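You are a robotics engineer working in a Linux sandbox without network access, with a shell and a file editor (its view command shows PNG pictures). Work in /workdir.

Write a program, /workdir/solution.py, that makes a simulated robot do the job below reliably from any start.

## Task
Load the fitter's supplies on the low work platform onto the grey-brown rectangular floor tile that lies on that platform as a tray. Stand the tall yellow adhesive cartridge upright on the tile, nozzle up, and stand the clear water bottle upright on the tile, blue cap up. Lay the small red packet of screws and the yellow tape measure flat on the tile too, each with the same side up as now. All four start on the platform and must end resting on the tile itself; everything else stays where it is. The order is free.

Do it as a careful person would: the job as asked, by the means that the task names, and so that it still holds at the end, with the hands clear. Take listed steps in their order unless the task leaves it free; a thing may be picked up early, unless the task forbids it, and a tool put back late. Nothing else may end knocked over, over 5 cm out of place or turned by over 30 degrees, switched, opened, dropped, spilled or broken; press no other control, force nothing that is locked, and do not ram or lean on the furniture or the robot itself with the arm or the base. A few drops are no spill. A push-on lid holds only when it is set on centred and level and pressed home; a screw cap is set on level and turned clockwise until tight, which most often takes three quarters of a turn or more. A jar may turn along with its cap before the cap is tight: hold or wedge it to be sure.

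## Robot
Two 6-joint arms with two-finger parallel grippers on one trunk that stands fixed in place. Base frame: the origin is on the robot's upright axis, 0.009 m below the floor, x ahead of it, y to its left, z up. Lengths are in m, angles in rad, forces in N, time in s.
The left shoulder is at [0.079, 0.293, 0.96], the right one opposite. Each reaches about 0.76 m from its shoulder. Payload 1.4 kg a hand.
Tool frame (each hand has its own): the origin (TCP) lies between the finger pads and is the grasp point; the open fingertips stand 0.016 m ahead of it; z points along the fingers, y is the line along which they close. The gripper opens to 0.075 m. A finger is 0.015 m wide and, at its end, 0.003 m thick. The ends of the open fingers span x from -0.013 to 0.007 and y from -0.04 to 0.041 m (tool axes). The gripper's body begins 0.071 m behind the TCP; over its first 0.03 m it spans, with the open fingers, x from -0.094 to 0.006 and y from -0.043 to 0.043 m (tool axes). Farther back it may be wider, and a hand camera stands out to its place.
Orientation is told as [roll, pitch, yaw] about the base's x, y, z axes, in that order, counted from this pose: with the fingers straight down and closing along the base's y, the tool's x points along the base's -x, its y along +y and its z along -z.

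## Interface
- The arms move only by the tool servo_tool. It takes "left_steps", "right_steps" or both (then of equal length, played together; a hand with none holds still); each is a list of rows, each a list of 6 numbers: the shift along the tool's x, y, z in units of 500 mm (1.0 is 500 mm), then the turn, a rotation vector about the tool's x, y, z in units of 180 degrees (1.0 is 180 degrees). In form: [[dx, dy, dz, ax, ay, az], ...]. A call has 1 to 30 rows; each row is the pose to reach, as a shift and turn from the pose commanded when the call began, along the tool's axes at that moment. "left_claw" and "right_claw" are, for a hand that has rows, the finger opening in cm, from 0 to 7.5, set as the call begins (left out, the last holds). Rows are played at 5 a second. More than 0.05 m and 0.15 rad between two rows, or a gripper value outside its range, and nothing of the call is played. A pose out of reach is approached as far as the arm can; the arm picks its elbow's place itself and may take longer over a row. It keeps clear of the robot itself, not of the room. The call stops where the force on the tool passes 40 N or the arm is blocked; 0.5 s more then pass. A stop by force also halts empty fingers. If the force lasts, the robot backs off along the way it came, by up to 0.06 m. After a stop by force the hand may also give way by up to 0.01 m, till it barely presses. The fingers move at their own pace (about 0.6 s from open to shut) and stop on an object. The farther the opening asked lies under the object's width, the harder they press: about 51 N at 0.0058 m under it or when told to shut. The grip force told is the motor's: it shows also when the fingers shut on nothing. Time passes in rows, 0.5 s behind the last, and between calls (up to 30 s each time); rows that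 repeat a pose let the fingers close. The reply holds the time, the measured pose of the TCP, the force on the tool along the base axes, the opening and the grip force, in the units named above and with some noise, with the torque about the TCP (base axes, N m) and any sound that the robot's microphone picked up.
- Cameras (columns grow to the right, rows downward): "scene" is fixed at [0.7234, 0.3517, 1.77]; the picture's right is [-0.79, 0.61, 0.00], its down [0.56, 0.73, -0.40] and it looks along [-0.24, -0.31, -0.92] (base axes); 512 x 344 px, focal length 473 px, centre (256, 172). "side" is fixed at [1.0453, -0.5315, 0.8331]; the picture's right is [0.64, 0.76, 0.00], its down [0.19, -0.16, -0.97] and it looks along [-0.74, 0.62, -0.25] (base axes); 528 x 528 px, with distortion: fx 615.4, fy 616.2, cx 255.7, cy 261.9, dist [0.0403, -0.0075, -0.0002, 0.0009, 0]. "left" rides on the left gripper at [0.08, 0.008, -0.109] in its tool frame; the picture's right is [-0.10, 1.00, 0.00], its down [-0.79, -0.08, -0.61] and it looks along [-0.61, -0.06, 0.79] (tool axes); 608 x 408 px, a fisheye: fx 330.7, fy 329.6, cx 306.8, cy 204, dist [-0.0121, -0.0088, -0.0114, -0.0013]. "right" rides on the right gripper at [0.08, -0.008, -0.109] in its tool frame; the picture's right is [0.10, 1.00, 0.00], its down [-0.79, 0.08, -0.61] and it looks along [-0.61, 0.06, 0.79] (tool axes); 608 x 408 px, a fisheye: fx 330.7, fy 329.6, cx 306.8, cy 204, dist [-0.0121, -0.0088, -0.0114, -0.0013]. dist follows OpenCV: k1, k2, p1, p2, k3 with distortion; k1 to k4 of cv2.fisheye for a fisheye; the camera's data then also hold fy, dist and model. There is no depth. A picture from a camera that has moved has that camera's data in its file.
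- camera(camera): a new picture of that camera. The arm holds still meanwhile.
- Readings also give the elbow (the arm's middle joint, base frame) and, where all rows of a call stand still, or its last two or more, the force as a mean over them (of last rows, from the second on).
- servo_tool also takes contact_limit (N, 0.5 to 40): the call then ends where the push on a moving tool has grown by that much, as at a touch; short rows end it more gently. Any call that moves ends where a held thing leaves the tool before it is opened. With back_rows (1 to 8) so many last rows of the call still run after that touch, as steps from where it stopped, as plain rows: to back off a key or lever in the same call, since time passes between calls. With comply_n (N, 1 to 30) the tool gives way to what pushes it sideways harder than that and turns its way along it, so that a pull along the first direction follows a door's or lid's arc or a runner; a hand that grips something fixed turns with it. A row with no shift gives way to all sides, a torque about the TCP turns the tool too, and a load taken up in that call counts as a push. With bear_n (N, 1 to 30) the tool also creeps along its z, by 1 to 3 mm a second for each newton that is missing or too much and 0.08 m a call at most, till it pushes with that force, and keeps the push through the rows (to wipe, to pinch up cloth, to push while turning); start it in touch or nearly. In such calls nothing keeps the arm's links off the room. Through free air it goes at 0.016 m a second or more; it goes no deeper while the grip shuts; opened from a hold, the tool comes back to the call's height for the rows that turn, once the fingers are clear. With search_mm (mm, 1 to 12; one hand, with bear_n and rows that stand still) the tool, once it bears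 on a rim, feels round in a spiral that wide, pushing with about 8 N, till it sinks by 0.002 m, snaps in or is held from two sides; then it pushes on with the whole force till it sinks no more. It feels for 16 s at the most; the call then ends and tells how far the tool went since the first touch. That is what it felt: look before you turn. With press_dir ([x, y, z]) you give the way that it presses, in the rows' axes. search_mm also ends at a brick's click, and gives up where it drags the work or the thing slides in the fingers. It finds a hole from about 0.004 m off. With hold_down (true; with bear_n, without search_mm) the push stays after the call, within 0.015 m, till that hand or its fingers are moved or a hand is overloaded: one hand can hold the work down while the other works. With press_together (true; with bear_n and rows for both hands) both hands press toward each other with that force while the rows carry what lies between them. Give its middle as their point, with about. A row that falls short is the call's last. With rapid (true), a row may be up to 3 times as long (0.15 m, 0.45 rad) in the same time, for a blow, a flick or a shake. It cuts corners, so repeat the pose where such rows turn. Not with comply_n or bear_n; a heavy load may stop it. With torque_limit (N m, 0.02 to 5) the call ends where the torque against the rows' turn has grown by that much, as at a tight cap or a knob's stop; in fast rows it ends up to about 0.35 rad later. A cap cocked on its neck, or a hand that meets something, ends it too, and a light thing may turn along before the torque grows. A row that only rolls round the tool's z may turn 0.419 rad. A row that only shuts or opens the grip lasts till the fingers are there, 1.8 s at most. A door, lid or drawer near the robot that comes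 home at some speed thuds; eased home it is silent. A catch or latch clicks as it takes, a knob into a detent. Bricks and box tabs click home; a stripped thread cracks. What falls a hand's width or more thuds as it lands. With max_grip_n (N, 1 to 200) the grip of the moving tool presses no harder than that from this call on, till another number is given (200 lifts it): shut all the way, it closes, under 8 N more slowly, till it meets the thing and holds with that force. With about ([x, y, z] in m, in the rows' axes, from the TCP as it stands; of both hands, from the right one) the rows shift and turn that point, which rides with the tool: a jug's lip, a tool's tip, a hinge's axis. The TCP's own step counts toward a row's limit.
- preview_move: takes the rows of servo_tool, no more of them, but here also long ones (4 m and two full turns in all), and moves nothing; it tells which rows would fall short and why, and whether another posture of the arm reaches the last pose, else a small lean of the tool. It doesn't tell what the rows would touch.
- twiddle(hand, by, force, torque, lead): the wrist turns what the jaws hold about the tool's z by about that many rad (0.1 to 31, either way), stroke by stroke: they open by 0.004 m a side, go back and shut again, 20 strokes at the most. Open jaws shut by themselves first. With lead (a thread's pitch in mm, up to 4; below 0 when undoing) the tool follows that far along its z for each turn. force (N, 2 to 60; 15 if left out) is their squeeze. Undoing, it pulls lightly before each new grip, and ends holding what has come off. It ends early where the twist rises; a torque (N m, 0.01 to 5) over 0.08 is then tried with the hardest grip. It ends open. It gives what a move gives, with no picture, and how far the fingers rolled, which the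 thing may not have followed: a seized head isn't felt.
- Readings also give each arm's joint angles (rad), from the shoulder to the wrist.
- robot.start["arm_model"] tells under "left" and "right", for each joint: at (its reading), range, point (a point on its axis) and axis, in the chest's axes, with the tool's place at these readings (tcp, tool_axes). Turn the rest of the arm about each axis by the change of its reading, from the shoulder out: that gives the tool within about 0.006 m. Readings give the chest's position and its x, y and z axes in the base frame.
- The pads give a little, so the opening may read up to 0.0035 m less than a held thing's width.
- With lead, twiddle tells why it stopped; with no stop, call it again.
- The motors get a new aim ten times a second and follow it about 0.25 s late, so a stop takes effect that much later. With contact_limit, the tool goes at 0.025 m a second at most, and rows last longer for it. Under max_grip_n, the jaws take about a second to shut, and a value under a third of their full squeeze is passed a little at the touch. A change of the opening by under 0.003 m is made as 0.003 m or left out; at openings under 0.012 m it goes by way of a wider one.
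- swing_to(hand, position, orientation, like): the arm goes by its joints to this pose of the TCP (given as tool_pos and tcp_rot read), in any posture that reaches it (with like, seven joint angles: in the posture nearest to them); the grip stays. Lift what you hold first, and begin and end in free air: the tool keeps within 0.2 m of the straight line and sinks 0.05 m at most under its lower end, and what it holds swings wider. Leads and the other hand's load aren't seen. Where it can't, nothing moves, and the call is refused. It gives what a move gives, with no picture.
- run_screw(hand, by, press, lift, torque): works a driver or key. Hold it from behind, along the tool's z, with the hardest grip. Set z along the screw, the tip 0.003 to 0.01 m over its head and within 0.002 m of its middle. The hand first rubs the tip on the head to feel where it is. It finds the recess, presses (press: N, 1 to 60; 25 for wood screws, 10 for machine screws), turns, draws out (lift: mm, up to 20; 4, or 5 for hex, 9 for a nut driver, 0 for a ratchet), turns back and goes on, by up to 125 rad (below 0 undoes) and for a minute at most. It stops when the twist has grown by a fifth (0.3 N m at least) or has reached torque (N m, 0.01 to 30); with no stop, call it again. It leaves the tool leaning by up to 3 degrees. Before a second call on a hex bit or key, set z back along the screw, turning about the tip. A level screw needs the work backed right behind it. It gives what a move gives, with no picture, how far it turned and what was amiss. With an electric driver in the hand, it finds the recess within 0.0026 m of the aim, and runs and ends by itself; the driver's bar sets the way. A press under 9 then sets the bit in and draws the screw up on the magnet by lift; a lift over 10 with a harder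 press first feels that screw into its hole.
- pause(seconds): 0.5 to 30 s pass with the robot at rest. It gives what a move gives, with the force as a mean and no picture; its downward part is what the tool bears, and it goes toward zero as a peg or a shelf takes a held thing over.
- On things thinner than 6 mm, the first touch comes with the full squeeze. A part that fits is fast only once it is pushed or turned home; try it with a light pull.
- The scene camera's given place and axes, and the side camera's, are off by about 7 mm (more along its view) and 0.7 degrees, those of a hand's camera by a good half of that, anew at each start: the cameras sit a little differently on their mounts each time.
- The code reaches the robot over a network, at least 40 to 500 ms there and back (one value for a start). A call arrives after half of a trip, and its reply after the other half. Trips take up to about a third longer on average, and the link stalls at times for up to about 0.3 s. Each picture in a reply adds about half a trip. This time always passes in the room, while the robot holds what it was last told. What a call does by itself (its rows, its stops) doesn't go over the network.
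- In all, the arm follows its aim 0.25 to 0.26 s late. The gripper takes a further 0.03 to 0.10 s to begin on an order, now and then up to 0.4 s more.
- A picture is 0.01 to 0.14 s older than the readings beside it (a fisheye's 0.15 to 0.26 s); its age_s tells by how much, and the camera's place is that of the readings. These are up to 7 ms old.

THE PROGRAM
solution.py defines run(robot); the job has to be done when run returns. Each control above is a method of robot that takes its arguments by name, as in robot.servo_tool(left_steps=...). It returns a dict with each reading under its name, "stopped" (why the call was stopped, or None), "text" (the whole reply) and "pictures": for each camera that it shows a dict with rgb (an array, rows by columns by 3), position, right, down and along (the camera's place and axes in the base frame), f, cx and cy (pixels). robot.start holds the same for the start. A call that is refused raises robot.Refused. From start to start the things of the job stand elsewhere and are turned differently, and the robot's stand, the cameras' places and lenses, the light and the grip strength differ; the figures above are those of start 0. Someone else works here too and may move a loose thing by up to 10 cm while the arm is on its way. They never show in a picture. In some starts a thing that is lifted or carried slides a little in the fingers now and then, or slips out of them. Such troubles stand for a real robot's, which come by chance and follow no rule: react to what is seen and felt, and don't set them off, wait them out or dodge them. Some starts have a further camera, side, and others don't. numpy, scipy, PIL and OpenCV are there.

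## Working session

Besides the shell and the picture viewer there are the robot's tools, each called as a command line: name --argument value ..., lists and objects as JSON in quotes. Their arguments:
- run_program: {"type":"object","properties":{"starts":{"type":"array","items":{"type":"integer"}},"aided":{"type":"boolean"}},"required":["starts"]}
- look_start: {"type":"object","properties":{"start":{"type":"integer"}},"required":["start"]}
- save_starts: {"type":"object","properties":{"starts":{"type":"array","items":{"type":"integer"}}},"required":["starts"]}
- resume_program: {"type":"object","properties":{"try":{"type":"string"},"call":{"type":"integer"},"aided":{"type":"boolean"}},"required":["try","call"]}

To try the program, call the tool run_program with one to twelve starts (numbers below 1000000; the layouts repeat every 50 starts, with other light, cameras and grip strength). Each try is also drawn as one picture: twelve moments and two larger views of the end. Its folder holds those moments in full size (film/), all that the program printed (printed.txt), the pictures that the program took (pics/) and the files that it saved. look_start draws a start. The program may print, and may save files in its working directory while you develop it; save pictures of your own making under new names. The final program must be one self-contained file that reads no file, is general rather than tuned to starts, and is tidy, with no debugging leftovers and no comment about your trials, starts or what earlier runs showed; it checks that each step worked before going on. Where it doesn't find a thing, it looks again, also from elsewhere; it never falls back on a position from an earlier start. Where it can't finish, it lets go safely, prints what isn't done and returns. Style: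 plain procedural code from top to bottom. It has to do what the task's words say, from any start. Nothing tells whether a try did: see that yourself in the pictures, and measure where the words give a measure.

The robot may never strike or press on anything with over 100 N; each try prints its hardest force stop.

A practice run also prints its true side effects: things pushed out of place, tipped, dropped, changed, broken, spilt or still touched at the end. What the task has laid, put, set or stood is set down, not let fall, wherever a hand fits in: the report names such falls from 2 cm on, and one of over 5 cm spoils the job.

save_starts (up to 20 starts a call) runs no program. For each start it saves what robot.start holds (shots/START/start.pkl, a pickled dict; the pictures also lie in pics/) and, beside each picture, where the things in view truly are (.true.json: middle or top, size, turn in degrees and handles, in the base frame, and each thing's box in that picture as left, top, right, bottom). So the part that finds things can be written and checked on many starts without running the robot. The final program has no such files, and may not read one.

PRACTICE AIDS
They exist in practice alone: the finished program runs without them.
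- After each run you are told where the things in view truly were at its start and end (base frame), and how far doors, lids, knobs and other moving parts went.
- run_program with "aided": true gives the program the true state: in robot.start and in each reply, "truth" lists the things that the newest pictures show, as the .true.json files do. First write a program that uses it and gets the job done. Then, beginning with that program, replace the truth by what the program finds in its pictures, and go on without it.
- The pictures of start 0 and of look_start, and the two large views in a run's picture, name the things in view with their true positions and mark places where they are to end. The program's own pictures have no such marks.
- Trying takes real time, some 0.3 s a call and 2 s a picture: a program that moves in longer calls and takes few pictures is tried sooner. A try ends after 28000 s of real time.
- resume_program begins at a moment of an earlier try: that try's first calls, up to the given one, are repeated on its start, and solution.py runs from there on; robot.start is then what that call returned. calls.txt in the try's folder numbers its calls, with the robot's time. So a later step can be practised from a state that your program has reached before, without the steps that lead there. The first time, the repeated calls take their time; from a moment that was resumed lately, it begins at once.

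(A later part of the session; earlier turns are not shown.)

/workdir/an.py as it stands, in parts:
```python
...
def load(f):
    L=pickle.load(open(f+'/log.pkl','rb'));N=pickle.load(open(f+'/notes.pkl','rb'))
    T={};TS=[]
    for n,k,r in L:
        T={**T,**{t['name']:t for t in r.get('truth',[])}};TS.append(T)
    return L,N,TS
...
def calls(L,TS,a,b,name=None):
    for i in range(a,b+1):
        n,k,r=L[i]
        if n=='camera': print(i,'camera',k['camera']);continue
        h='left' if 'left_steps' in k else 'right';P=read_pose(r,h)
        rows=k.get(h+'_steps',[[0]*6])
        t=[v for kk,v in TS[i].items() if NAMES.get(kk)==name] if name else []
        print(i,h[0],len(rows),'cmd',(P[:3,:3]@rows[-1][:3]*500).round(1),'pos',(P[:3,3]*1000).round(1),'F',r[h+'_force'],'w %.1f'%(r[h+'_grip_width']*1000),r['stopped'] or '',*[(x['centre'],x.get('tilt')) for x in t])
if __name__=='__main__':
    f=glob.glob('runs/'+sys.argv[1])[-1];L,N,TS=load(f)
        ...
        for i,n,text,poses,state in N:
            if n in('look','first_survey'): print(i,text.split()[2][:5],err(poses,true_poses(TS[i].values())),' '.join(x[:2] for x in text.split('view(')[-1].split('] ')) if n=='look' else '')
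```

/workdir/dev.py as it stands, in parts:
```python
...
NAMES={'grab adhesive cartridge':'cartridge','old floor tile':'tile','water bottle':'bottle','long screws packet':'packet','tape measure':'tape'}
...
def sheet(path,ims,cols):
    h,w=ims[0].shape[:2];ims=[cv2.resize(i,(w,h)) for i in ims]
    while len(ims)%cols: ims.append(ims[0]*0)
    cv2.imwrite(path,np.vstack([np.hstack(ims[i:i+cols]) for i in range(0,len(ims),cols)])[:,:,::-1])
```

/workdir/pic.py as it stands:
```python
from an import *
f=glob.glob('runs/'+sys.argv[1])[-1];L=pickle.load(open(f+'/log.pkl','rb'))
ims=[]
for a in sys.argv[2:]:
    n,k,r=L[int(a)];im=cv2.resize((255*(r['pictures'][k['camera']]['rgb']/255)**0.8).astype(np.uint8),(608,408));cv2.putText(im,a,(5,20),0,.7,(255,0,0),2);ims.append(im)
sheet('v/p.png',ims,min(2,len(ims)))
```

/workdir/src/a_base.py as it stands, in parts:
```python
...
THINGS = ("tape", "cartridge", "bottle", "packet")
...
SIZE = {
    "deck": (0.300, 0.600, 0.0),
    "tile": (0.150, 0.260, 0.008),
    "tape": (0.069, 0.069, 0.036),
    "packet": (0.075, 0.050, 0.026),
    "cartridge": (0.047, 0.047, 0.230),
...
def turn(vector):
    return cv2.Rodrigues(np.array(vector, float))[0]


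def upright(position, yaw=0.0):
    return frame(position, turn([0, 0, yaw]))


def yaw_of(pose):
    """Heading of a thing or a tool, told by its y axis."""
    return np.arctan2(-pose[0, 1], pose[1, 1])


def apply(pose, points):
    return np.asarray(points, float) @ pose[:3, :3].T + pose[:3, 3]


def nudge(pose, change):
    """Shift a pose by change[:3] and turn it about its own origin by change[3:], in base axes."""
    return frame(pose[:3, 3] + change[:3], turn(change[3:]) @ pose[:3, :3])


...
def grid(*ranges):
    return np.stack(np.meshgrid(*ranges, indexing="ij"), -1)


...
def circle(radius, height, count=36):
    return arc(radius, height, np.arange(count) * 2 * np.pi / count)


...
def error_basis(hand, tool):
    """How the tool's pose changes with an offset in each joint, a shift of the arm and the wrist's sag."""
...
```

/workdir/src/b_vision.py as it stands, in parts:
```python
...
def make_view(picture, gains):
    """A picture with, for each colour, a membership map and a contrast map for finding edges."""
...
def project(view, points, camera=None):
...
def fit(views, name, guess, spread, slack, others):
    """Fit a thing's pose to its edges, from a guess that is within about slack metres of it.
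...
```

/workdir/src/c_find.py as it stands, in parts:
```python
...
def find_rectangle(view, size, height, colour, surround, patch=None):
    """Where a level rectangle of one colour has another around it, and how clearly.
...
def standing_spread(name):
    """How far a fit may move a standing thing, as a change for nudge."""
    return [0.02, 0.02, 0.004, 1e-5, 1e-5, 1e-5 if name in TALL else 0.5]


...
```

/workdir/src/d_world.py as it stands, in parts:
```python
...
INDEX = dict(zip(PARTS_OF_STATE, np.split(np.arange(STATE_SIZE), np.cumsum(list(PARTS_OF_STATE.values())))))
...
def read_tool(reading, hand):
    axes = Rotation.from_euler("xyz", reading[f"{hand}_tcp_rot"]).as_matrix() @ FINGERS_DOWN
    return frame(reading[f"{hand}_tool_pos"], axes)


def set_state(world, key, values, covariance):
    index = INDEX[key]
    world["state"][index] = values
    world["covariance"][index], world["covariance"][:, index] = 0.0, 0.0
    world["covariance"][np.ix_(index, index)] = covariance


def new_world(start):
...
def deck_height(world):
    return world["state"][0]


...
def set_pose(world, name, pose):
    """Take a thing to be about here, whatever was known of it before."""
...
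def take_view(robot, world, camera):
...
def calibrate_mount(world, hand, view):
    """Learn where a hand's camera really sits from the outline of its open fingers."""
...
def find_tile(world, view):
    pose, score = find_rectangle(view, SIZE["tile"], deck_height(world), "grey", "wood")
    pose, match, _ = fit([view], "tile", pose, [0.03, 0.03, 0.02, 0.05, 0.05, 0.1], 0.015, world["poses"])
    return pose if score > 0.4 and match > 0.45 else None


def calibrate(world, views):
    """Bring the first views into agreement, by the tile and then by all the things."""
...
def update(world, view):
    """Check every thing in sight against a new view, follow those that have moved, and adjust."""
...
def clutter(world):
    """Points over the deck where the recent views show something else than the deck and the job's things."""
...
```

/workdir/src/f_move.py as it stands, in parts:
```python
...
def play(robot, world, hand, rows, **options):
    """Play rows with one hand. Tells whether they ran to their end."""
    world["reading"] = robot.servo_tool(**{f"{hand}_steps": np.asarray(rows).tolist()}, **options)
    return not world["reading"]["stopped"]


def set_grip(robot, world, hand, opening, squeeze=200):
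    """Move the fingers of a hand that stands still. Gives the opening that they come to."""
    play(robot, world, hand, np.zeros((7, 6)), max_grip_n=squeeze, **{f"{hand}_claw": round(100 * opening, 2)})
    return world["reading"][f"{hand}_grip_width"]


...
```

run_program --starts '[1,2,3,4,5,6]' --aided true

```text
start 1: the program ran to its end; ended at 372 s after 180 calls; force stops 0; side effects: none; picture: runs/005_start1/film.png
truly, at the start (base frame, m): grab adhesive cartridge middle [0.471, 0.002, 0.617], turned -5.0 degrees; old floor tile middle [0.58, -0.109, 0.506], turned -94.0 degrees; water bottle middle [0.46, 0.099, 0.612], turned -166.0 degrees; long screws packet middle [0.562, 0.113, 0.515], turned -94.0 degrees; tape measure middle [0.408, -0.144, 0.52], turned -107.0 degrees; tape hook middle [0.375, -0.151, 0.52], slid to -0.0 (shut 0.0, open 0.055); impact driver chuck middle [0.598, 0.068, 0.53], turned to -0.0 degrees (shut 0.0, open 360.0); wall plug middle [0.482, 0.238, 0.508], turned -92.0 degrees; hop-up platform middle [0.539, 0.004, 0.441], turned -101.0 degrees; wall plug middle [0.491, 0.238, 0.508], turned -95.0 degrees; open bag of wall plugs middle [0.515, 0.253, 0.523], turned -6.0 degrees; wall plug middle [0.5, 0.237, 0.508], turned -97.0 degrees; wall plug middle [0.509, 0.236, 0.508], turned -95.0 degrees; wall plug middle [0.518, 0.236, 0.508], turned -92.0 degrees; hop-up right leg lock middle [0.475, -0.325, 0.454], slid to -0.0 (shut 0.0, open 0.007); wall plug middle [0.528, 0.235, 0.508], turned -92.0 degrees
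truly, at the end (base frame, m): grab adhesive cartridge middle [0.626, -0.065, 0.625], turned -19.0 degrees; old floor tile middle [0.58, -0.109, 0.506], turned -94.0 degrees; water bottle middle [0.603, -0.189, 0.62], turned 162.0 degrees; long screws packet middle [0.566, -0.017, 0.523], turned -112.0 degrees; tape measure middle [0.563, -0.122, 0.528], turned -65.0 degrees
truly, parts that move: tape hook slides from 0 (shut) to 55 (open) mm: -0 at the start, -0 to -0 on the way, -0 at the end; impact driver chuck turns from 0 (shut) to 360 (open) degrees: -0 at the start, -0 to -0 on the way, -0 at the end; hop-up right leg lock slides from 0 (shut) to 7 (open) mm: -0 at the start, -0 to -0 on the way, -0 at the end; impact driver direction switch turns from 0 (shut) to 50 (open) degrees: 0 at the start, 0 to 0 on the way, 0 at the end; impact driver trigger slides from 0 (shut) to 7 (open) mm: -0 at the start, -0 to -0 on the way, -0 at the end; hop-up right leg frame turns from 0 (shut) to 95 (open) degrees: 0 at the start, 0 to 0 on the way, -0 at the end
All four things are on the tile.

start 2: the program ran to its end; ended at 677 s after 346 calls; force stops 0; side effects: grab cartridge tipped; grab cartridge on the floor; grab cartridge was dropped, not set down; grab adhesive cartridge was let fall 60 cm into its place; picture: runs/005_start2/film.png
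truly, at the start (base frame, m): grab adhesive cartridge middle [0.354, 0.031, 0.605], turned -112.0 degrees; old floor tile middle [0.519, -0.079, 0.494], turned -78.0 degrees; water bottle middle [0.367, 0.124, 0.6], turned 110.0 degrees; long screws packet middle [0.455, 0.143, 0.503], turned 0.0 degrees; tape measure middle [0.375, -0.16, 0.508], turned -21.0 degrees; tape hook middle [0.38, -0.193, 0.508], slid to -0.0 (shut 0.0, open 0.055); open bag of wall plugs middle [0.42, 0.293, 0.511], turned 5.0 degrees; wall plug middle [0.39, 0.273, 0.495], turned -80.0 degrees; wall plug middle [0.399, 0.274, 0.495], turned -84.0 degrees; wall plug middle [0.408, 0.275, 0.495], turned -86.0 degrees; wall plug middle [0.417, 0.276, 0.495], turned -84.0 degrees; wall plug middle [0.427, 0.277, 0.495], turned -81.0 degrees; wall plug middle [0.436, 0.278, 0.495], turned -81.0 degrees; wall plug middle [0.386, 0.306, 0.495], turned -86.0 degrees; wall plug middle [0.445, 0.279, 0.495], turned -84.0 degrees; wall plug middle [0.395, 0.307, 0.495], turned -85.0 degrees
truly, at the end (base frame, m): grab adhesive cartridge middle [1.031, -0.137, 0.014], turned -94.0 degrees; old floor tile middle [0.519, -0.079, 0.494], turned -78.0 degrees; water bottle middle [0.513, -0.158, 0.608], turned 72.0 degrees; long screws packet middle [0.456, 0.135, 0.503], turned 67.0 degrees; tape measure middle [0.493, -0.071, 0.516], turned 14.0 degrees; wall plug middle [0.386, 0.306, 0.495], turned -86.0 degrees; wall plug middle [0.395, 0.307, 0.495], turned -85.0 degrees; wall plug middle [0.404, 0.309, 0.495], turned -82.0 degrees; open bag of wall plugs middle [0.42, 0.293, 0.511], turned 5.0 degrees; wall plug middle [0.413, 0.31, 0.495], turned -80.0 degrees; wall plug middle [0.422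, 0.311, 0.495], turned -83.0 degrees; wall plug middle [0.432, 0.312, 0.495], turned -86.0 degrees; wall plug middle [0.441, 0.313, 0.495], turned -85.0 degrees; wall plug middle [0.45, 0.314, 0.495], turned -81.0 degrees; wall plug middle [0.39, 0.273, 0.495], turned -80.0 degrees; wall plug middle [0.399, 0.274, 0.495], turned -84.0 degrees
truly, parts that move: tape hook slides from 0 (shut) to 55 (open) mm: -0 at the start, -0 to -0 on the way, -0 at the end; impact driver chuck turns from 0 (shut) to 360 (open) degrees: -0 at the start, -0 to 13 on the way, 10.2 at the end; hop-up right leg lock slides from 0 (shut) to 7 (open) mm: -0 at the start, -0 to -0 on the way, -0 at the end; impact driver trigger slides from 0 (shut) to 7 (open) mm: -0 at the start, -0 to -0 on the way, -0 at the end; impact driver direction switch turns from 0 (shut) to 50 (open) degrees: 0 at the start, 0 to 0 on the way, 0 at the end; hop-up right leg frame turns from 0 (shut) to 95 (open) degrees: -0 at the start, -0 to -0 on the way, -0 at the end
Not on the tile: cartridge, packet.

start 3: the program ran to its end; ended at 376 s after 216 calls; force stops 0; side effects: none; picture: runs/005_start3/film.png
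truly, at the start (base frame, m): grab adhesive cartridge middle [0.392, 0.008, 0.614], turned -17.0 degrees; old floor tile middle [0.558, -0.09, 0.503], turned -101.0 degrees; water bottle middle [0.393, 0.148, 0.609], turned 16.0 degrees; long screws packet middle [0.504, 0.166, 0.512], turned -94.0 degrees; tape measure middle [0.376, -0.114, 0.517], turned 9.0 degrees; impact driver chuck middle [0.553, 0.136, 0.527], turned to -0.0 degrees (shut 0.0, open 360.0); open bag of wall plugs middle [0.453, 0.312, 0.52], turned -1.0 degrees; wall plug middle [0.421, 0.294, 0.504], turned -86.0 degrees; wall plug middle [0.43, 0.294, 0.504], turned -90.0 degrees; wall plug middle [0.439, 0.294, 0.504], turned -92.0 degrees; wall plug middle [0.448, 0.295, 0.504], turned -90.0 degrees; wall plug middle [0.458, 0.295, 0.504], turned -86.0 degrees; impact driver trigger middle [0.599, 0.184, 0.53], slid to -0.0 (shut 0.0, open 0.007); wall plug middle [0.467, 0.295, 0.504], turned -87.0 degrees; wall plug middle [0.476, 0.295, 0.504], turned -90.0 degrees; wall plug middle [0.485, 0.295, 0.504], turned -92.0 degrees
truly, at the end (base frame, m): grab adhesive cartridge middle [0.609, -0.052, 0.622], turned -35.0 degrees; old floor tile middle [0.558, -0.09, 0.503], turned -101.0 degrees; water bottle middle [0.567, -0.166, 0.617], turned -17.0 degrees; long screws packet middle [0.549, 0.01, 0.52], turned -102.0 degrees; tape measure middle [0.532, -0.067, 0.525], turned -7.0 degrees; wall plug middle [0.42, 0.328, 0.504], turned -91.0 degrees; wall plug middle [0.429, 0.328, 0.504], turned -91.0 degrees; wall plug middle [0.439, 0.328, 0.504], turned -88.0 degrees; open bag of wall plugs middle [0.453, 0.312, 0.52], turned -1.0 degrees; wall plug middle [0.448, 0.329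, 0.504], turned -86.0 degrees; wall plug middle [0.457, 0.329, 0.504], turned -88.0 degrees; wall plug middle [0.421, 0.294, 0.504], turned -86.0 degrees; wall plug middle [0.466, 0.329, 0.504], turned -92.0 degrees; wall plug middle [0.43, 0.294, 0.504], turned -90.0 degrees; wall plug middle [0.475, 0.329, 0.504], turned -91.0 degrees; wall plug middle [0.439, 0.294, 0.504], turned -92.0 degrees
truly, parts that move: impact driver chuck turns from 0 (shut) to 360 (open) degrees: -0 at the start, -0 to -0 on the way, 0 at the end; impact driver trigger slides from 0 (shut) to 7 (open) mm: -0 at the start, -0 to -0 on the way, -0 at the end; tape hook slides from 0 (shut) to 55 (open) mm: -0 at the start, -0 to -0 on the way, -0 at the end; hop-up right leg lock slides from 0 (shut) to 7 (open) mm: -0 at the start, -0 to -0 on the way, -0 at the end; impact driver direction switch turns from 0 (shut) to 50 (open) degrees: 0 at the start, 0 to 0 on the way, 0 at the end; hop-up right leg frame turns from 0 (shut) to 95 (open) degrees: -0 at the start, -0 to -0 on the way, -0 at the end
All four things are on the tile.

start 4: the program ran to its end; ended at 356 s after 209 calls; force stops 0; side effects: none; picture: runs/005_start4/film.png
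truly, at the start (base frame, m): grab adhesive cartridge middle [0.389, -0.004, 0.609], turned -31.0 degrees; old floor tile middle [0.523, -0.057, 0.498], turned -83.0 degrees; water bottle middle [0.35, 0.11, 0.604], turned 38.0 degrees; long screws packet middle [0.44, 0.159, 0.507], turned 93.0 degrees; tape measure middle [0.399, -0.16, 0.512], turned 117.0 degrees; battery pack middle [0.549, 0.299, 0.532], turned 97.0 degrees; impact driver trigger middle [0.546, 0.173, 0.524], slid to -0.0 (shut 0.0, open 0.007); open bag of wall plugs middle [0.388, 0.286, 0.515], turned 5.0 degrees; impact driver chuck middle [0.505, 0.121, 0.522], turned to -0.0 degrees (shut 0.0, open 360.0); impact driver middle [0.568, 0.187, 0.525], turned 97.0 degrees; wall plug middle [0.422, 0.273, 0.499], turned -86.0 degrees; wall plug middle [0.413, 0.272, 0.499], turned -84.0 degrees; wall plug middle [0.404, 0.271, 0.499], turned -81.0 degrees; wall plug middle [0.395, 0.269, 0.499], turned -81.0 degrees; wall plug middle [0.386, 0.268, 0.499], turned -84.0 degrees; wall plug middle [0.377, 0.267, 0.499], turned -86.0 degrees
truly, at the end (base frame, m): grab adhesive cartridge middle [0.557, -0.018, 0.617], turned -43.0 degrees; old floor tile middle [0.523, -0.057, 0.498], turned -83.0 degrees; water bottle middle [0.492, 0.026, 0.612], turned -13.0 degrees; long screws packet middle [0.561, -0.142, 0.515], turned 103.0 degrees; tape measure middle [0.505, -0.074, 0.52], turned 122.0 degrees; wall plug middle [0.354, 0.299, 0.499], turned -86.0 degrees; wall plug middle [0.363, 0.3, 0.499], turned -85.0 degrees; wall plug middle [0.372, 0.301, 0.499], turned -82.0 degrees; open bag of wall plugs middle [0.388, 0.286, 0.515], turned 5.0 degrees; wall plug middle [0.382,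 0.302, 0.499], turned -80.0 degrees; wall plug middle [0.391, 0.303, 0.499], turned -83.0 degrees; wall plug middle [0.4, 0.304, 0.499], turned -86.0 degrees; wall plug middle [0.409, 0.305, 0.499], turned -85.0 degrees; wall plug middle [0.418, 0.307, 0.499], turned -81.0 degrees; wall plug middle [0.358, 0.265, 0.499], turned -81.0 degrees; wall plug middle [0.367, 0.266, 0.499], turned -84.0 degrees
truly, parts that move: impact driver trigger slides from 0 (shut) to 7 (open) mm: -0 at the start, -0 to -0 on the way, -0 at the end; impact driver chuck turns from 0 (shut) to 360 (open) degrees: -0 at the start, -0 to -0 on the way, -0 at the end; tape hook slides from 0 (shut) to 55 (open) mm: -0 at the start, -0 to -0 on the way, -0 at the end; hop-up right leg lock slides from 0 (shut) to 7 (open) mm: -0 at the start, -0 to -0 on the way, -0 at the end; impact driver direction switch turns from 0 (shut) to 50 (open) degrees: 0 at the start, 0 to 0 on the way, 0 at the end; hop-up right leg frame turns from 0 (shut) to 95 (open) degrees: 0 at the start, 0 to 0 on the way, -0 at the end
All four things are on the tile.

start 5: the program ran to its end; ended at 473 s after 229 calls; force stops 0; side effects: none; picture: runs/005_start5/film.png
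truly, at the start (base frame, m): grab adhesive cartridge middle [0.449, 0.007, 0.613], turned -72.0 degrees; old floor tile middle [0.577, -0.096, 0.502], turned -92.0 degrees; water bottle middle [0.42, 0.147, 0.608], turned 59.0 degrees; long screws packet middle [0.515, 0.12, 0.511], turned -8.0 degrees; tape measure middle [0.425, -0.187, 0.516], turned -151.0 degrees; tape hook middle [0.397, -0.169, 0.516], slid to -0.0 (shut 0.0, open 0.055); hop-up right leg lock middle [0.481, -0.316, 0.45], slid to -0.0 (shut 0.0, open 0.007); wall plug middle [0.473, 0.247, 0.503], turned -93.0 degrees; wall plug middle [0.482, 0.247, 0.503], turned -95.0 degrees; open bag of wall plugs middle [0.496, 0.263, 0.519], turned -4.0 degrees; wall plug middle [0.491, 0.246, 0.503], turned -93.0 degrees; wall plug middle [0.5, 0.246, 0.503], turned -89.0 degrees; wall plug middle [0.509, 0.246, 0.503], turned -90.0 degrees; wall plug middle [0.464, 0.281, 0.503], turned -94.0 degrees; impact driver chuck middle [0.586, 0.082, 0.526], turned to -0.0 degrees (shut 0.0, open 360.0); wall plug middle [0.474, 0.281, 0.503], turned -94.0 degrees
truly, at the end (base frame, m): grab adhesive cartridge middle [0.618, -0.055, 0.621], turned -87.0 degrees; old floor tile middle [0.577, -0.096, 0.502], turned -92.0 degrees; water bottle middle [0.603, -0.175, 0.616], turned 21.0 degrees; long screws packet middle [0.557, -0.012, 0.519], turned 67.0 degrees; tape measure middle [0.559, -0.109, 0.524], turned -147.0 degrees
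truly, parts that move: tape hook slides from 0 (shut) to 55 (open) mm: -0 at the start, -0 to -0 on the way, -0 at the end; hop-up right leg lock slides from 0 (shut) to 7 (open) mm: -0 at the start, -0 to -0 on the way, -0 at the end; impact driver chuck turns from 0 (shut) to 360 (open) degrees: -0 at the start, -0 to -0 on the way, -0 at the end; impact driver direction switch turns from 0 (shut) to 50 (open) degrees: 0 at the start, 0 to 0 on the way, 0 at the end; impact driver trigger slides from 0 (shut) to 7 (open) mm: -0 at the start, -0 to -0 on the way, -0 at the end; hop-up right leg frame turns from 0 (shut) to 95 (open) degrees: 0 at the start, 0 to 0 on the way, -0 at the end
All four things are on the tile.

start 6: the program ran to its end; ended at 438 s after 250 calls; force stops 0; side effects: none; picture: runs/005_start6/film.png
truly, at the start (base frame, m): grab adhesive cartridge middle [0.339, -0.114, 0.608], turned 146.0 degrees; old floor tile middle [0.495, -0.181, 0.497], turned -96.0 degrees; water bottle middle [0.387, 0.03, 0.603], turned -81.0 degrees; long screws packet middle [0.488, 0.062, 0.506], turned 83.0 degrees; tape measure middle [0.311, -0.214, 0.511], turned 18.0 degrees; tape hook middle [0.335, -0.237, 0.511], slid to -0.0 (shut 0.0, open 0.055); hop-up right leg lock middle [0.385, -0.393, 0.445], slid to -0.0 (shut 0.0, open 0.007); impact driver chuck middle [0.518, -0.003, 0.521], turned to -0.0 degrees (shut 0.0, open 360.0); wall plug middle [0.406, 0.17, 0.498], turned -93.0 degrees; wall plug middle [0.415, 0.169, 0.498], turned -97.0 degrees; open bag of wall plugs middle [0.44, 0.183, 0.514], turned -8.0 degrees; wall plug middle [0.424, 0.168, 0.498], turned -99.0 degrees; wall plug middle [0.433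, 0.167, 0.498], turned -97.0 degrees; wall plug middle [0.443, 0.166, 0.498], turned -93.0 degrees; wall plug middle [0.452, 0.165, 0.498], turned -94.0 degrees; hop-up platform middle [0.457, -0.066, 0.432], turned -102.0 degrees
truly, at the end (base frame, m): grab adhesive cartridge middle [0.526, -0.178, 0.616], turned 100.0 degrees; old floor tile middle [0.496, -0.18, 0.497], turned -96.0 degrees; water bottle middle [0.478, -0.099, 0.611], turned -102.0 degrees; long screws packet middle [0.52, -0.26, 0.514], turned 174.0 degrees; tape measure middle [0.453, -0.251, 0.519], turned 85.0 degrees; hop-up right leg lock middle [0.385, -0.393, 0.445], slid to -0.0 (shut 0.0, open 0.007)
truly, parts that move: tape hook slides from 0 (shut) to 55 (open) mm: -0 at the start, -0 to -0 on the way, -0 at the end; hop-up right leg lock slides from 0 (shut) to 7 (open) mm: -0 at the start, -0 to -0 on the way, -0 at the end; impact driver chuck turns from 0 (shut) to 360 (open) degrees: -0 at the start, -0 to -0 on the way, -0 at the end; impact driver direction switch turns from 0 (shut) to 50 (open) degrees: 0 at the start, 0 to 0 on the way, 0 at the end; impact driver trigger slides from 0 (shut) to 7 (open) mm: -0 at the start, -0 to -0 on the way, -0 at the end; hop-up right leg frame turns from 0 (shut) to 95 (open) degrees: -0 at the start, -0 to -0 on the way, -0 at the end
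All four things are on the tile.
```

```bash
cd /workdir && cat > n.sh <<'EOF'
#!/bin/bash
# short notes of a run
grep -E "${2:-plan_next| reach | carry |set_grip.* 0.0000}" runs/$1/notes.txt | sed -e 's/name://; s/hand://; s/ hold:\[[^]]*\]//; s/ (0s)//' | cut -c1-170
EOF
chmod +x n.sh; ./n.sh 005_start2
```

```text
21-20 plan_next (tape cartridge bottle packet) -> {tape right grasp:[-7 0 24 y-0 t20] score:-0.2591 target:[499 -97 499 y33 t0]} (2s)
21-29 reach tape -> False (1s)
37-36 plan_next (tape cartridge bottle packet) -> {tape right grasp:[-7 0 24 y-0 t20] score:-0.2626 target:[490 -71 498 y12 t0]} (2s)
37-49 reach tape -> True
50-50 set_grip right 0.0000 40 -> 0.0678
51-60 carry tape [-7 0 24 y-0 t20] -> True
72-71 plan_next (cartridge bottle packet) -> {cartridge right grasp:[-1 -2 175 y63 t40] score:-0.1273 target:[565 -110 498 y-43 t0]} (1s)
72-78 reach cartridge -> False
86-85 plan_next (cartridge bottle packet) -> {cartridge right grasp:[-1 -2 175 y63 t40] score:-0.1273 target:[565 -108 498 y-43 t0]} (1s)
86-92 reach cartridge -> False
100-99 plan_next (cartridge bottle packet) -> {cartridge right grasp:[-1 -2 175 y63 t40] score:-0.1273 target:[565 -108 498 y-43 t0]} (1s)
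100-106 reach cartridge -> False
114-113 plan_next (cartridge bottle packet) -> {cartridge right grasp:[-1 -2 175 y63 t40] score:-0.1273 target:[565 -109 498 y-43 t0]} (1s)
114-120 reach cartridge -> False
128-127 plan_next (cartridge bottle packet) -> {cartridge right grasp:[-1 -2 175 y63 t40] score:-0.1273 target:[564 -109 498 y-43 t0]} (2s)
128-134 reach cartridge -> False
142-141 plan_next (cartridge bottle packet) -> {cartridge right grasp:[-1 -2 175 y63 t40] score:-0.1273 target:[564 -108 498 y-43 t0]} (1s)
142-155 reach cartridge -> True
156-156 set_grip right 0.0000 35 -> 0.0471
157-168 carry cartridge [0 0 176 y63 t40] -> True (1s)
209-208 plan_next (cartridge bottle packet) -> {bottle right grasp:[-1 -2 219 y54 t35] score:-0.1099 target:[507 -168 498 y-38 t0]} (1s)
209-220 reach bottle -> True
221-221 set_grip right 0.0000 40 -> 0.0303
222-233 carry bottle [-0 -0 220 y54 t35] -> True
276-275 plan_next (cartridge packet) -> {packet left grasp:[7 -0 22 y180 t10] score:-0.8184 target:[460 135 491 y158 t0]} (2s)
276-289 reach packet -> True
290-290 set_grip left 0.0000 20 -> 0.0489
291-304 carry packet [5 -0 22 y180 t10] -> True
```

```bash
cd /workdir && python an.py 005_start2 | sed -n 1,10p;python an.py 005_start2 | sed -n 30,38p; python an.py 005_start2 155 176 cartridge | cut -c1-130; python pic.py 005_start2 76 78
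```

```text
20 0  ti(0 0 1 -0°) ta(-0 0 1 1°) ca(0 -0 1) bo(0 -0 1) pa(-0 -0 1 -0°) 
25 scene  ti(0 0 1 -0°) ta(-0 0 1 1°) ca(-0 -0 1) bo(0 -0 1) pa(-0 -1 1 -1°) bo ca pa ti
27 right  ti(2 -0 0 0°) ta(-0 -0 0 0°) ca(-1 -1 1) bo(0 -0 1) pa(-0 -1 1 -1°) ca ta ti
29 right  ti(2 -0 0 -0°) ta(-2 -1 1 -1°) ca(-1 -1 1) bo(0 -0 1) pa(-0 -1 1 -1°) ta ti
33 right  ti(1 -0 0 -0°) ta(-1 -1 0 -1°) ca(-0 -1 0) bo(0 -0 1) pa(-0 -1 1 -1°) ca ta ti
36 scene  ti(1 -0 0 -0°) ta(-0 -0 0 -1°) ca(0 -0 0) bo(1 -0 0) pa(0 -1 0 -1°) bo ca ta pa ti
39 scene  ti(1 -0 0 -0°) ta(-0 -0 0 -1°) ca(0 -0 0) bo(1 -0 0) pa(0 -1 0 -1°) bo ca pa ti
41 right  ti(2 -0 0 -0°) ta(-1 -1 0 -1°) ca(0 -0 0) bo(1 -0 0) pa(0 -1 0 -1°) ta ti
43 right  ti(2 -0 0 -0°) ta(-1 -1 0 -1°) ca(0 -0 0) bo(1 -0 0) pa(0 -1 0 -1°) ta ti
68 right  ti(1 -0 0 -0°) ta(1 -1 0 -1°) ca(1 -0 0) bo(1 -0 0) pa(0 -1 0 -1°) ca ta ti
124 right  ti(0 1 -0 0°) ta(1 0 -0 -0°) ca(-0 1 0) bo(-4 -12 0) pa(0 1 0 0°) ca ta ti
127 scene  ti(0 1 -0 0°) ta(1 0 -0 -0°) ca(-0 0 0) bo(-0 0 0) pa(-1 0 0 -0°) bo ca ta pa ti
130 scene  ti(0 1 -0 0°) ta(1 0 -0 -0°) ca(-0 0 0) bo(-0 0 0) pa(-1 0 0 -0°) bo ca ti
132 right  ti(0 1 -0 0°) ta(1 0 -0 -0°) ca(-0 1 0) bo(-1 0 -0) pa(-0 1 0 -0°) bo ca pa
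134 right  ti(0 1 -0 0°) ta(1 0 -0 -0°) ca(-0 1 0) bo(-5 -13 0) pa(0 1 0 -0°) bo ca pa ti
138 right  ti(0 1 -0 0°) ta(1 0 -0 -0°) ca(-0 1 0) bo(-5 -13 0) pa(0 1 0 -0°) ca ta ti
141 scene  ti(0 1 -0 0°) ta(1 0 -0 -0°) ca(-1 0 -0) bo(-0 0 -0) pa(-1 0 -0 -0°) bo ca ta pa ti
144 scene  ti(0 1 -0 0°) ta(1 0 -0 -0°) ca(-0 1 -0) bo(-0 0 -0) pa(-1 0 -0 -0°) bo ca pa ti
146 right  ti(0 1 -0 0°) ta(1 0 -0 -0°) ca(-0 1 0) bo(-1 0 -0) pa(0 1 0 0°) bo ca pa
155 r 2 cmd [ 1.4  2.3 -0.2] pos [350.   37.6 671.1] F [-1.9, -2.6, 1.6] w 75.0  ([0.354, 0.031, 0.605], 0)
156 r 7 cmd [0. 0. 0.] pos [350.3  38.9 671.7] F [0.3, 0.5, 0.9] w 47.1  ([0.354, 0.031, 0.605], 0)
157 r 5 cmd [14.6 17.2 28.2] pos [350.2  39.2 673. ] F [1.8, -0.2, -6.4] w 47.1  ([0.353, 0.03, 0.605], 0)
158 r 8 cmd [ 1.9  1.7 57.7] pos [349.5  38.  730.2] F [2.8, 1.5, -6.8] w 47.1  ([0.351, 0.029, 0.663], 1)
159 r 15 cmd [  -8.8 -118.3    5.4] pos [378.9 -71.2 732.3] F [2.3, 1.4, -7.4] w 47.1  ([0.378, -0.076, 0.666], 0)
160 r 22 cmd [167.7 -98.   -8.3] pos [567.8 -96.3 736.5] F [-5.1, -1.7, -1.5] w 47.1  ([0.567, -0.098, 0.67], 1)
161 r 2 cmd [-2.7 -2.6 -6.9] pos [566.6 -99.8 729.6] F [-4.0, -0.9, -1.9] w 47.1  ([0.565, -0.102, 0.663], 1)
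162 r 2 cmd [ 0.7  0.7 -5.2] pos [ 564.8 -100.2  722.3] F [-4.5, -2.0, -1.9] w 47.1  ([0.562, -0.103, 0.656], 1)
163 r 2 cmd [ 0.8  0.5 -6.1] pos [569.1 -98.6 719.7] F [-1.7, 0.0, -1.8] w 47.1  ([0.568, -0.101, 0.653], 0)
164 r 2 cmd [-4.2 -1.4 -6.7] pos [566.5 -99.6 713.9] F [-1.1, 0.1, -1.4] w 47.1  ([0.565, -0.102, 0.647], 0)
165 r 2 cmd [-0.   0.5 -5.3] pos [564.5 -99.6 706.2] F [-2.9, -0.3, 0.3] w 47.1  ([0.563, -0.103, 0.64], 1)
166 r 2 cmd [ 1.1 -0.3 -6. ] pos [567.3 -99.3 706. ] F [-4.0, -1.8, 0.2] w 47.1  ([0.565, -0.102, 0.64], 1)
167 r 2 cmd [-2.5  0.  -6.4] pos [570.5 -97.8 705. ] F [-4.6, -1.8, 1.2] w 47.1  ([0.568, -0.101, 0.639], 2)
168 r 2 cmd [-7.  -2.3 -7.5] pos [571.2 -97.6 704.7] F [-1.3, -1.1, 2.2] w 47.1  ([0.568, -0.101, 0.639], 3)
169 r 5 cmd [-21.4  -8.4  -9. ] pos [570.3 -97.6 704.6] F [4.7, 0.6, -2.3] w 47.1  ([0.568, -0.101, 0.639], 3)
170 r 7 cmd [0. 0. 0.] pos [570.8 -97.8 704.8] F [0.6, -0.1, 0.5] w 75.0  ([0.906, -0.128, 0.102], 30)
171 r 5 cmd [-32.7 -12.5  35.1] pos [ 520.7 -117.1  724.6] F [3.7, 1.7, -2.4] w 75.0  ([1.031, -0.137, 0.014], 90)
172 r 3 cmd [20.6  7.5 18.3] pos [ 539.9 -110.1  741.7] F [0.0, 0.6, -1.1] w 75.0  ([1.031, -0.137, 0.014], 90)
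173 r 5 cmd [-18.9  -7.   55.2] pos [ 526.5 -114.9  800.3] F [3.9, 1.4, -1.6] w 75.0  ([1.031, -0.137, 0.014], 90)
174 r 11 cmd [-103.5   73.6  134.3] pos [348.7 -89.7 852.5] F [-0.6, -0.9, -2.1] w 75.0  ([1.031, -0.137, 0.014], 90)
175 camera right
176 r 10 cmd [  -9.3 -210.2   -2.8] pos [ 376.6 -293.7  851.2] F [-0.3, 0.3, -0.7] w 75.0  ([1.031, -0.137, 0.014], 90)
```

```bash
cd /workdir && cat > ev.py <<'EOF'
from an import *
# events of aided runs: moves by others, slides in the hand, stops, placing errors
for f in sorted(sum([glob.glob('runs/'+a) for a in sys.argv[1:]],[])):
    L,N,TS=load(f);out=[];held=None
    g=lambda i,n:[v for k,v in TS[i].items() if NAMES.get(k)==n]
    for i in range(1,len(L)):
        n,k,r=L[i]
        h='left' if 'left_steps' in k else 'right'
        if r.get('stopped'): out.append('%d STOP %s'%(i,r['stopped'][:70]))
        if n=='servo_tool' and h+'_claw' in k:
            if k[h+'_claw']==0 and not held:
                P=read_tool(r,h);held=min([x for x in THINGS if g(i,x)],key=lambda x:np.linalg.norm((g(i,x)[0]['centre']-P[:3,3])[:2]));rel=None;i0=i;mt=0;w0=r[h+'_grip_width']
            elif held and k[h+'_claw']>0:
                a,b=g(i-1,held)[0],g(i,held)[0]
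                out.append('%d-%d %s%s w%.0f maxtilt %d rel.tilt %d drop %.0f'%(i0,i,held[:2],h[0].upper(),w0*1000,mt,a['tilt'],1000*(a['centre'][2]-b['centre'][2])));held=None;continue
        for x in ('tile',)+THINGS:
            if not g(i-1,x): continue
            a,b=g(i-1,x)[0],g(i,x)[0];d=np.subtract(b['centre'],a['centre'])
            if x==held:
                if n!='servo_tool': continue
                P=read_tool(r,h);q=turn([0,0,-yaw_of(P)])@(b['centre']-P[:3,3]);mt=max(mt,b['tilt'])
                if rel is not None and np.linalg.norm(q-rel)>.004: out.append('%d SLIDE %s %s tilt %d'%(i,x[:2],((q-rel)*1000).round(),b['tilt']))
                rel=q
            elif np.linalg.norm(d)>.004: out.append('%d MOVED %s %s tilt %d%s'%(i,x[:2],(d*1000).round(),b['tilt'],' tcp-dist %.0f'%(1000*np.linalg.norm(np.subtract(r[h+'_tool_pos'],a['centre']))) if n=='servo_tool' else ''))
    print(f[5:],'; '.join(out))
EOF
python ev.py '005*'
cat > tapev.py <<'EOF'
from an import *
ims=[]
for f in sorted(glob.glob('runs/005*')):
    L,N,TS=load(f);c=0
    for i,n,text,poses,state in N:
        if n=='look' and 'right' in text and 'ta[' in text and c<3:
            w=new_world(L[0][2]);v=make_view(L[i][2]['pictures']['right'],w['gains']['right'])
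            tool=v['pose']@np.linalg.inv(w['mount']['right']);v['pose']=nudge(tool,error_basis('right',tool)@state[INDEX['right']])@w['mount']['right']
            t=TS[i]['tape measure'];P=upright([*t['centre'][:2],t['foot_top_z'][0]],np.radians(t['yaw']))
            P=fit([v],'tape',P,standing_spread('tape'),.012,{})[0]
            G=grid(np.arange(.06,-.06,-.0005),np.arange(-.06,.06,.0005),[.036 if c!=2 else .02])[:,:,0][...,[1,0,2]]
            u=project(v,apply(P,G)).astype(np.float32)
            im=cv2.remap(L[i][2]['pictures']['right']['rgb'],u[...,0],u[...,1],cv2.INTER_CUBIC);ims.append((255*(im/255)**.7).astype(np.uint8));c+=1
sheet('v/p.png',ims[0::3]+ims[1::3]+ims[2::3],6)
EOF
python tapev.py
```

```text
005_start1 38 SLIDE ta [-5.  3. -1.] tilt 1; 39 SLIDE ta [-5.  2.  0.] tilt 0; 35-47 taR w70 maxtilt 1 rel.tilt 1 drop 1; 70-83 caR w47 maxtilt 1 rel.tilt 1 drop 0; 108 SLIDE bo [-2.  2. -3.] tilt 0; 110 SLIDE bo [3. 6. 5.] tilt 0; 111 SLIDE bo [4. 4. 2.] tilt 2; 107-128 boR w60 maxtilt 2 rel.tilt 0 drop 1; 153-170 paL w50 maxtilt 11 rel.tilt 10 drop 5
005_start2 28 MOVED ta [ 21. -22.   0.] tilt 0 tcp-dist 53; 50-62 taR w68 maxtilt 1 rel.tilt 1 drop 1; 159 SLIDE ca [4. 2. 1.] tilt 0; 156-170 caR w47 maxtilt 3 rel.tilt 3 drop 537; 171 MOVED ca [125.  -9. -88.] tilt 90 tcp-dist 732; 224 SLIDE bo [2. 4. 4.] tilt 1; 221-235 boR w30 maxtilt 1 rel.tilt 1 drop 1; 293 SLIDE pa [4. 3. 0.] tilt 1; 290-306 paL w49 maxtilt 13 rel.tilt 13 drop 8
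005_start3 36-49 caR w47 maxtilt 1 rel.tilt 1 drop 1; 74 SLIDE bo [-2. -1.  5.] tilt 1; 71-86 boR w30 maxtilt 1 rel.tilt 1 drop 1; 114 SLIDE pa [ 8. 13.  1.] tilt 1; 115 SLIDE pa [-14.  -9.  -1.] tilt 1; 111-123 paL w49 maxtilt 1 rel.tilt 1 drop 1; 148-169 taR w68 maxtilt 1 rel.tilt 0 drop 0; 194-207 taR w68 maxtilt 1 rel.tilt 1 drop 1; 208 MOVED ta [-3. -4.  0.] tilt 0 tcp-dist 38
005_start4 35-48 taR w70 maxtilt 1 rel.tilt 1 drop 1; 72-87 caR w48 maxtilt 1 rel.tilt 0 drop 0; 112-124 boR w60 maxtilt 1 rel.tilt 0 drop 0; 125 MOVED bo [-4.  0.  0.] tilt 0 tcp-dist 71; 147-199 paR w51 maxtilt 10 rel.tilt 9 drop 4
005_start5 36-48 taR w68 maxtilt 1 rel.tilt 1 drop 0; 72-84 caR w47 maxtilt 1 rel.tilt 1 drop 0; 126 SLIDE bo [2. 2. 3.] tilt 1; 127 SLIDE bo [ 3. -1.  3.] tilt 1; 123-142 boR w61 maxtilt 1 rel.tilt 0 drop 0; 167-182 paL w50 maxtilt 5 rel.tilt 1 drop 1; 207-219 paL w49 maxtilt 1 rel.tilt 0 drop 0
005_start6 40 SLIDE ta [-2.  6.  1.] tilt 0; 37-50 taR w68 maxtilt 1 rel.tilt 1 drop 1; 51 MOVED ta [-6.  0.  0.] tilt 0 tcp-dist 39; 74-86 caR w48 maxtilt 1 rel.tilt 0 drop 1; 111 SLIDE bo [0. 4. 2.] tilt 1; 108-122 boR w30 maxtilt 3 rel.tilt 2 drop 1; 150 SLIDE pa [-2.  4. -1.] tilt 1; 151 SLIDE pa [-7.  7.  6.] tilt 5; 152 SLIDE pa [5. 2. 4.] tilt 9; 148-203 paR w52 maxtilt 10 rel.tilt 1 drop 1; 204 MOVED ta [-8.  4.  0.] tilt 0 tcp-dist 72; 204 MOVED pa [-11.   2.   0.] tilt 0 tcp-dist 38; 227-242 taR w70 maxtilt 1 rel.tilt 1 drop 1
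```

View /workdir/v/p.png

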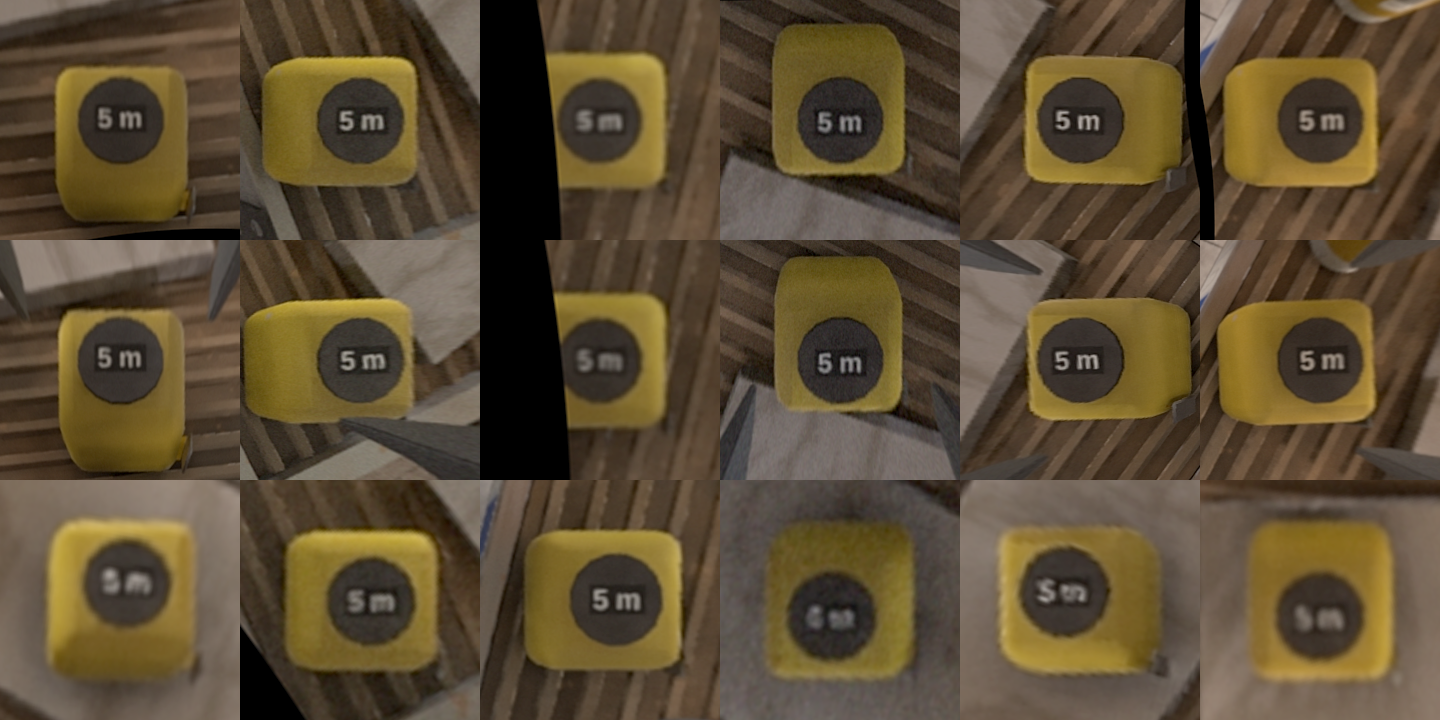

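```bash
cd /workdir && ./n.sh 005_start6 "plan_next|carry_path|descend" | tail -8; python an.py 005_start6 148 160 packet | cut -c1-130;  python an.py 005_start6 200 206 packet | cut -c1-130; for s in 1 3 4 5; do ./n.sh 005_start$s "plan_next" | tail -n +3 | cut -d'>' -f2; done
```

```text
133-132 plan_next (packet) -> {packet right grasp:[-14 0 27 y-0 t33] score:-4.5816 target:[526 -264 500 y84 t0]} (1s)
142-147 descend right [474 70 521 y-8 t33] 0.0080 -> -0.0001
149-148 carry_path packet [474 70 521 y-8 t33] [-16 0 26 y-0 t32] -> ([474 70 780 y-8 t33] [499 -105 780 y38 t34] [524 -280 780 y84 t32]) (1s)
154-201 descend right [524 -280 516 y84 t32] 0.0060 -> 0.0033
214-213 plan_next (tape) -> {tape right grasp:[-7 0 24 y-0 t42] score:-0.6559 target:[453 -250 501 y-6 t0]} (1s)
221-226 descend right [436 -239 526 y-13 t42] 0.0080 -> 0.0000
228-227 carry_path tape [436 -239 526 y-13 t42] [-8 0 24 y-0 t42] -> ([436 -239 563 y-13 t42] [441 -244 563 y-10 t42] [446 -249 563 y-6 t42])
232-240 descend right [446 -249 515 y-6 t42] 0.0060 -> 0.0105
148 r 7 cmd [0. 0. 0.] pos [470.4  77.6 523. ] F [-3.9, -4.8, 4.7] w 51.5  ([0.488, 0.063, 0.506], 0)
149 r 3 cmd [ 8.3  7.8 17.3] pos [470.4  76.8 524.1] F [4.6, 4.6, -7.7] w 51.5  ([0.487, 0.063, 0.507], 0)
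150 r 30 cmd [  9.    8.5 261.4] pos [472.   79.7 782.3] F [2.3, 1.5, -2.3] w 51.5  ([0.487, 0.07, 0.764], 1)
151 r 30 cmd [ 143.9 -111.7   16.7] pos [495.5 -96.7 779.5] F [-0.7, 0.5, -2.7] w 51.5  ([0.503, -0.092, 0.767], 5)
152 r 30 cmd [134.  -99.4  11.9] pos [ 525.9 -259.4  785.7] F [-5.9, 1.1, 0.1] w 51.5  ([0.527, -0.246, 0.777], 9)
153 r 4 cmd [ -1.4 -17.1  -7. ] pos [ 524.2 -274.7  778.7] F [-3.9, 1.0, -0.3] w 51.5  ([0.525, -0.261, 0.77], 9)
154 r 2 cmd [ 1.6  0.1 -6. ] pos [ 524.2 -274.7  772.4] F [-5.9, 1.4, 0.8] w 51.2  ([0.525, -0.262, 0.763], 9)
155 r 2 cmd [-3.8  0.2 -8.4] pos [ 524.5 -275.5  767.1] F [0.2, 0.8, 0.9] w 51.2  ([0.525, -0.262, 0.758], 9)
156 r 2 cmd [-1.3  1.6 -6.4] pos [ 521.5 -275.1  758.5] F [-3.3, 0.2, -0.3] w 51.2  ([0.522, -0.262, 0.749], 8)
157 r 2 cmd [ 2.9  0.8 -5.9] pos [ 523.9 -274.7  753.1] F [-2.7, 0.9, 0.5] w 51.2  ([0.525, -0.262, 0.744], 9)
158 r 2 cmd [ 2.1 -0.1 -4.9] pos [ 524.3 -274.7  747.2] F [2.3, 0.2, -1.3] w 51.2  ([0.525, -0.262, 0.738], 9)
159 r 2 cmd [-0.6 -0.1 -6.4] pos [ 524.2 -275.4  741.3] F [-2.7, 1.2, 1.2] w 51.2  ([0.524, -0.262, 0.732], 9)
160 r 2 cmd [-1.2  1.3 -6.7] pos [ 527.  -274.7  737.5] F [0.5, -0.2, 2.1] w 51.2  ([0.528, -0.262, 0.728], 10)
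200 r 2 cmd [-5.4 -1.7 -5. ] pos [ 527.4 -275.5  518.2] F [-1.2, 0.0, 9.1] w 49.0  ([0.529, -0.262, 0.514], 0)
201 r 2 cmd [-5.9  2.4 -4.7] pos [ 527.5 -273.2  517.9] F [5.0, -2.0, 7.3] w 49.0  ([0.529, -0.262, 0.514], 0)
202 r 3 cmd [ 1.5 -1.1 12.7] pos [ 527.1 -273.4  519. ] F [5.0, -1.3, 1.7] w 49.0  ([0.529, -0.262, 0.515], 1)
203 r 7 cmd [0. 0. 0.] pos [ 522.2 -275.1  516.1] F [1.6, -0.4, 2.2] w 63.8  ([0.529, -0.262, 0.514], 0)
204 r 5 cmd [ 4.4  2.  48. ] pos [ 510.9 -274.9  544.5] F [3.5, -1.0, -3.6] w 64.0  ([0.518, -0.26, 0.514], 0)
205 r 3 cmd [16.   0.9 20.1] pos [ 523.6 -273.3  564.5] F [2.3, -1.2, -3.5] w 64.0  ([0.518, -0.26, 0.514], 0)
206 r 6 cmd [ -0.5 -21.6  64.3] pos [ 526.8 -293.9  629.5] F [3.4, 0.0, -3.2] w 64.0  ([0.518, -0.26, 0.514], 0)
 {bottle right grasp:[-1 -1 135 y45 t58] score:-0.1178 target:[601 -192 511 y-34 t0]} (1s)
 {packet left grasp:[-21 0 27 y-0 t38] score:-4.2008 target:[560 -17 511 y-23 t0]} (1s)
 {packet left grasp:[-21 0 22 y-0 t32] score:-2.3234 target:[553 4 506 y-11 t0]} (2s)
 {tape right grasp:[-7 0 24 y-0 t0] score:-1.7119 target:[418 -89 498 y31 t0]} (1s)
 {tape right grasp:[-7 0 24 y-0 t32] score:-1.3817 target:[536 -71 507 y-11 t0]} (1s)
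 {bottle right grasp:[-1 -2 135 y70 t58] score:-0.3230 target:[485 23 500 y-63 t0]} (1s)
 {packet right grasp:[-21 0 27 y-0 t43] score:-5.0871 target:[557 -144 500 y13 t0]} (1s)
 {bottle right grasp:[-1 -2 135 y51 t58] score:-0.1170 target:[601 -179 507 y-39 t0]} (1s)
 {bottle right grasp:[-1 -2 135 y51 t58] score:-0.1171 target:[601 -179 507 y-39 t0]} (1s)
 {packet left grasp:[7 -0 24 y180 t11] score:-1.8541 target:[441 28 500 y144 t0]} (2s)
 {packet left grasp:[7 -0 22 y180 t42] score:-0.6911 target:[555 -11 508 y157 t0]} (1s)
```

```bash
cd /workdir && cat > rp.py <<'EOF'
from an import *
import os
def light(v): return {k:x for k,x in v.items() if k not in('colours','light')}
def replay(f,upto=None):
    """world after the first survey (cached), with the later survey views up to call upto"""
    L,N,TS=load(f);w=new_world(L[0][2])
    class R:
        def camera(s,camera): return L[s.i][2]
    rb=R()
    def tv(i):
        rb.i=i;w['reading']=[x for x in L[:i] if x[0]!='camera'][-1][2];v=take_view(rb,w,L[i][1]['camera']);v['i']=i;return v
    end=[n for n in N if n[1]=='first_survey'][0][0];cams=[i for i in range(end+1) if L[i][0]=='camera']
    c=f+'/w0.pkl'
    if not os.path.exists(c):
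        sc=tv(cams[0]);t=find_tile(w,sc);set_state(w,'height',t[2,3],4e-4);set_pose(w,'tile',t);vs=[sc]
        for a in (1,4):
            calibrate_mount(w,L[cams[a]][1]['camera'],tv(cams[a]));vs+=[tv(cams[a+1]),tv(cams[a+2])]
        calibrate(w,vs);w['deck']=find_rectangle(sc,SIZE['deck'],deck_height(w),'wood','grey',w['poses']['tile'])[0]
        pickle.dump({**w,'views':[light(v) for v in vs]},open(c,'wb'))
    w.update(pickle.load(open(c,'rb')))
    w['views']=[{**tv(v['i']),**v} for v in w['views']]
    return w,L,N,TS,tv
def top(w,L,v,cl,z=0.026):
    G=grid(np.arange(.72,.30,-.001),np.arange(.38,-.04,-.001),[deck_height(w)+z])[:,:,0];u=project(v,G).astype(np.float32)
    im=(255*(cv2.remap(L[v['i']][2]['pictures'][v['camera']]['rgb'],u[...,0],u[...,1],cv2.INTER_CUBIC)/255)**.6).astype(np.uint8)
    for p in cl[np.argsort(cl[:,2])]:
        h=(p[2]-deck_height(w))/.08;cv2.circle(im,(int((.38-p[1])*1000),int((.72-p[0])*1000)),1,(int(255*h),int(255-255*abs(2*h-1)),int(255*(1-h))),-1)
    return im
if __name__=='__main__':
    ims=[]
    for f in sorted(glob.glob('runs/'+sys.argv[1])):
        w,L,N,TS,tv=replay(f);ims.append(top(w,L,w['views'][0],clutter(w)))
    sheet('v/p.png',ims,3)
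EOF
python rp.py '005*'
```

```text
(no output)
```

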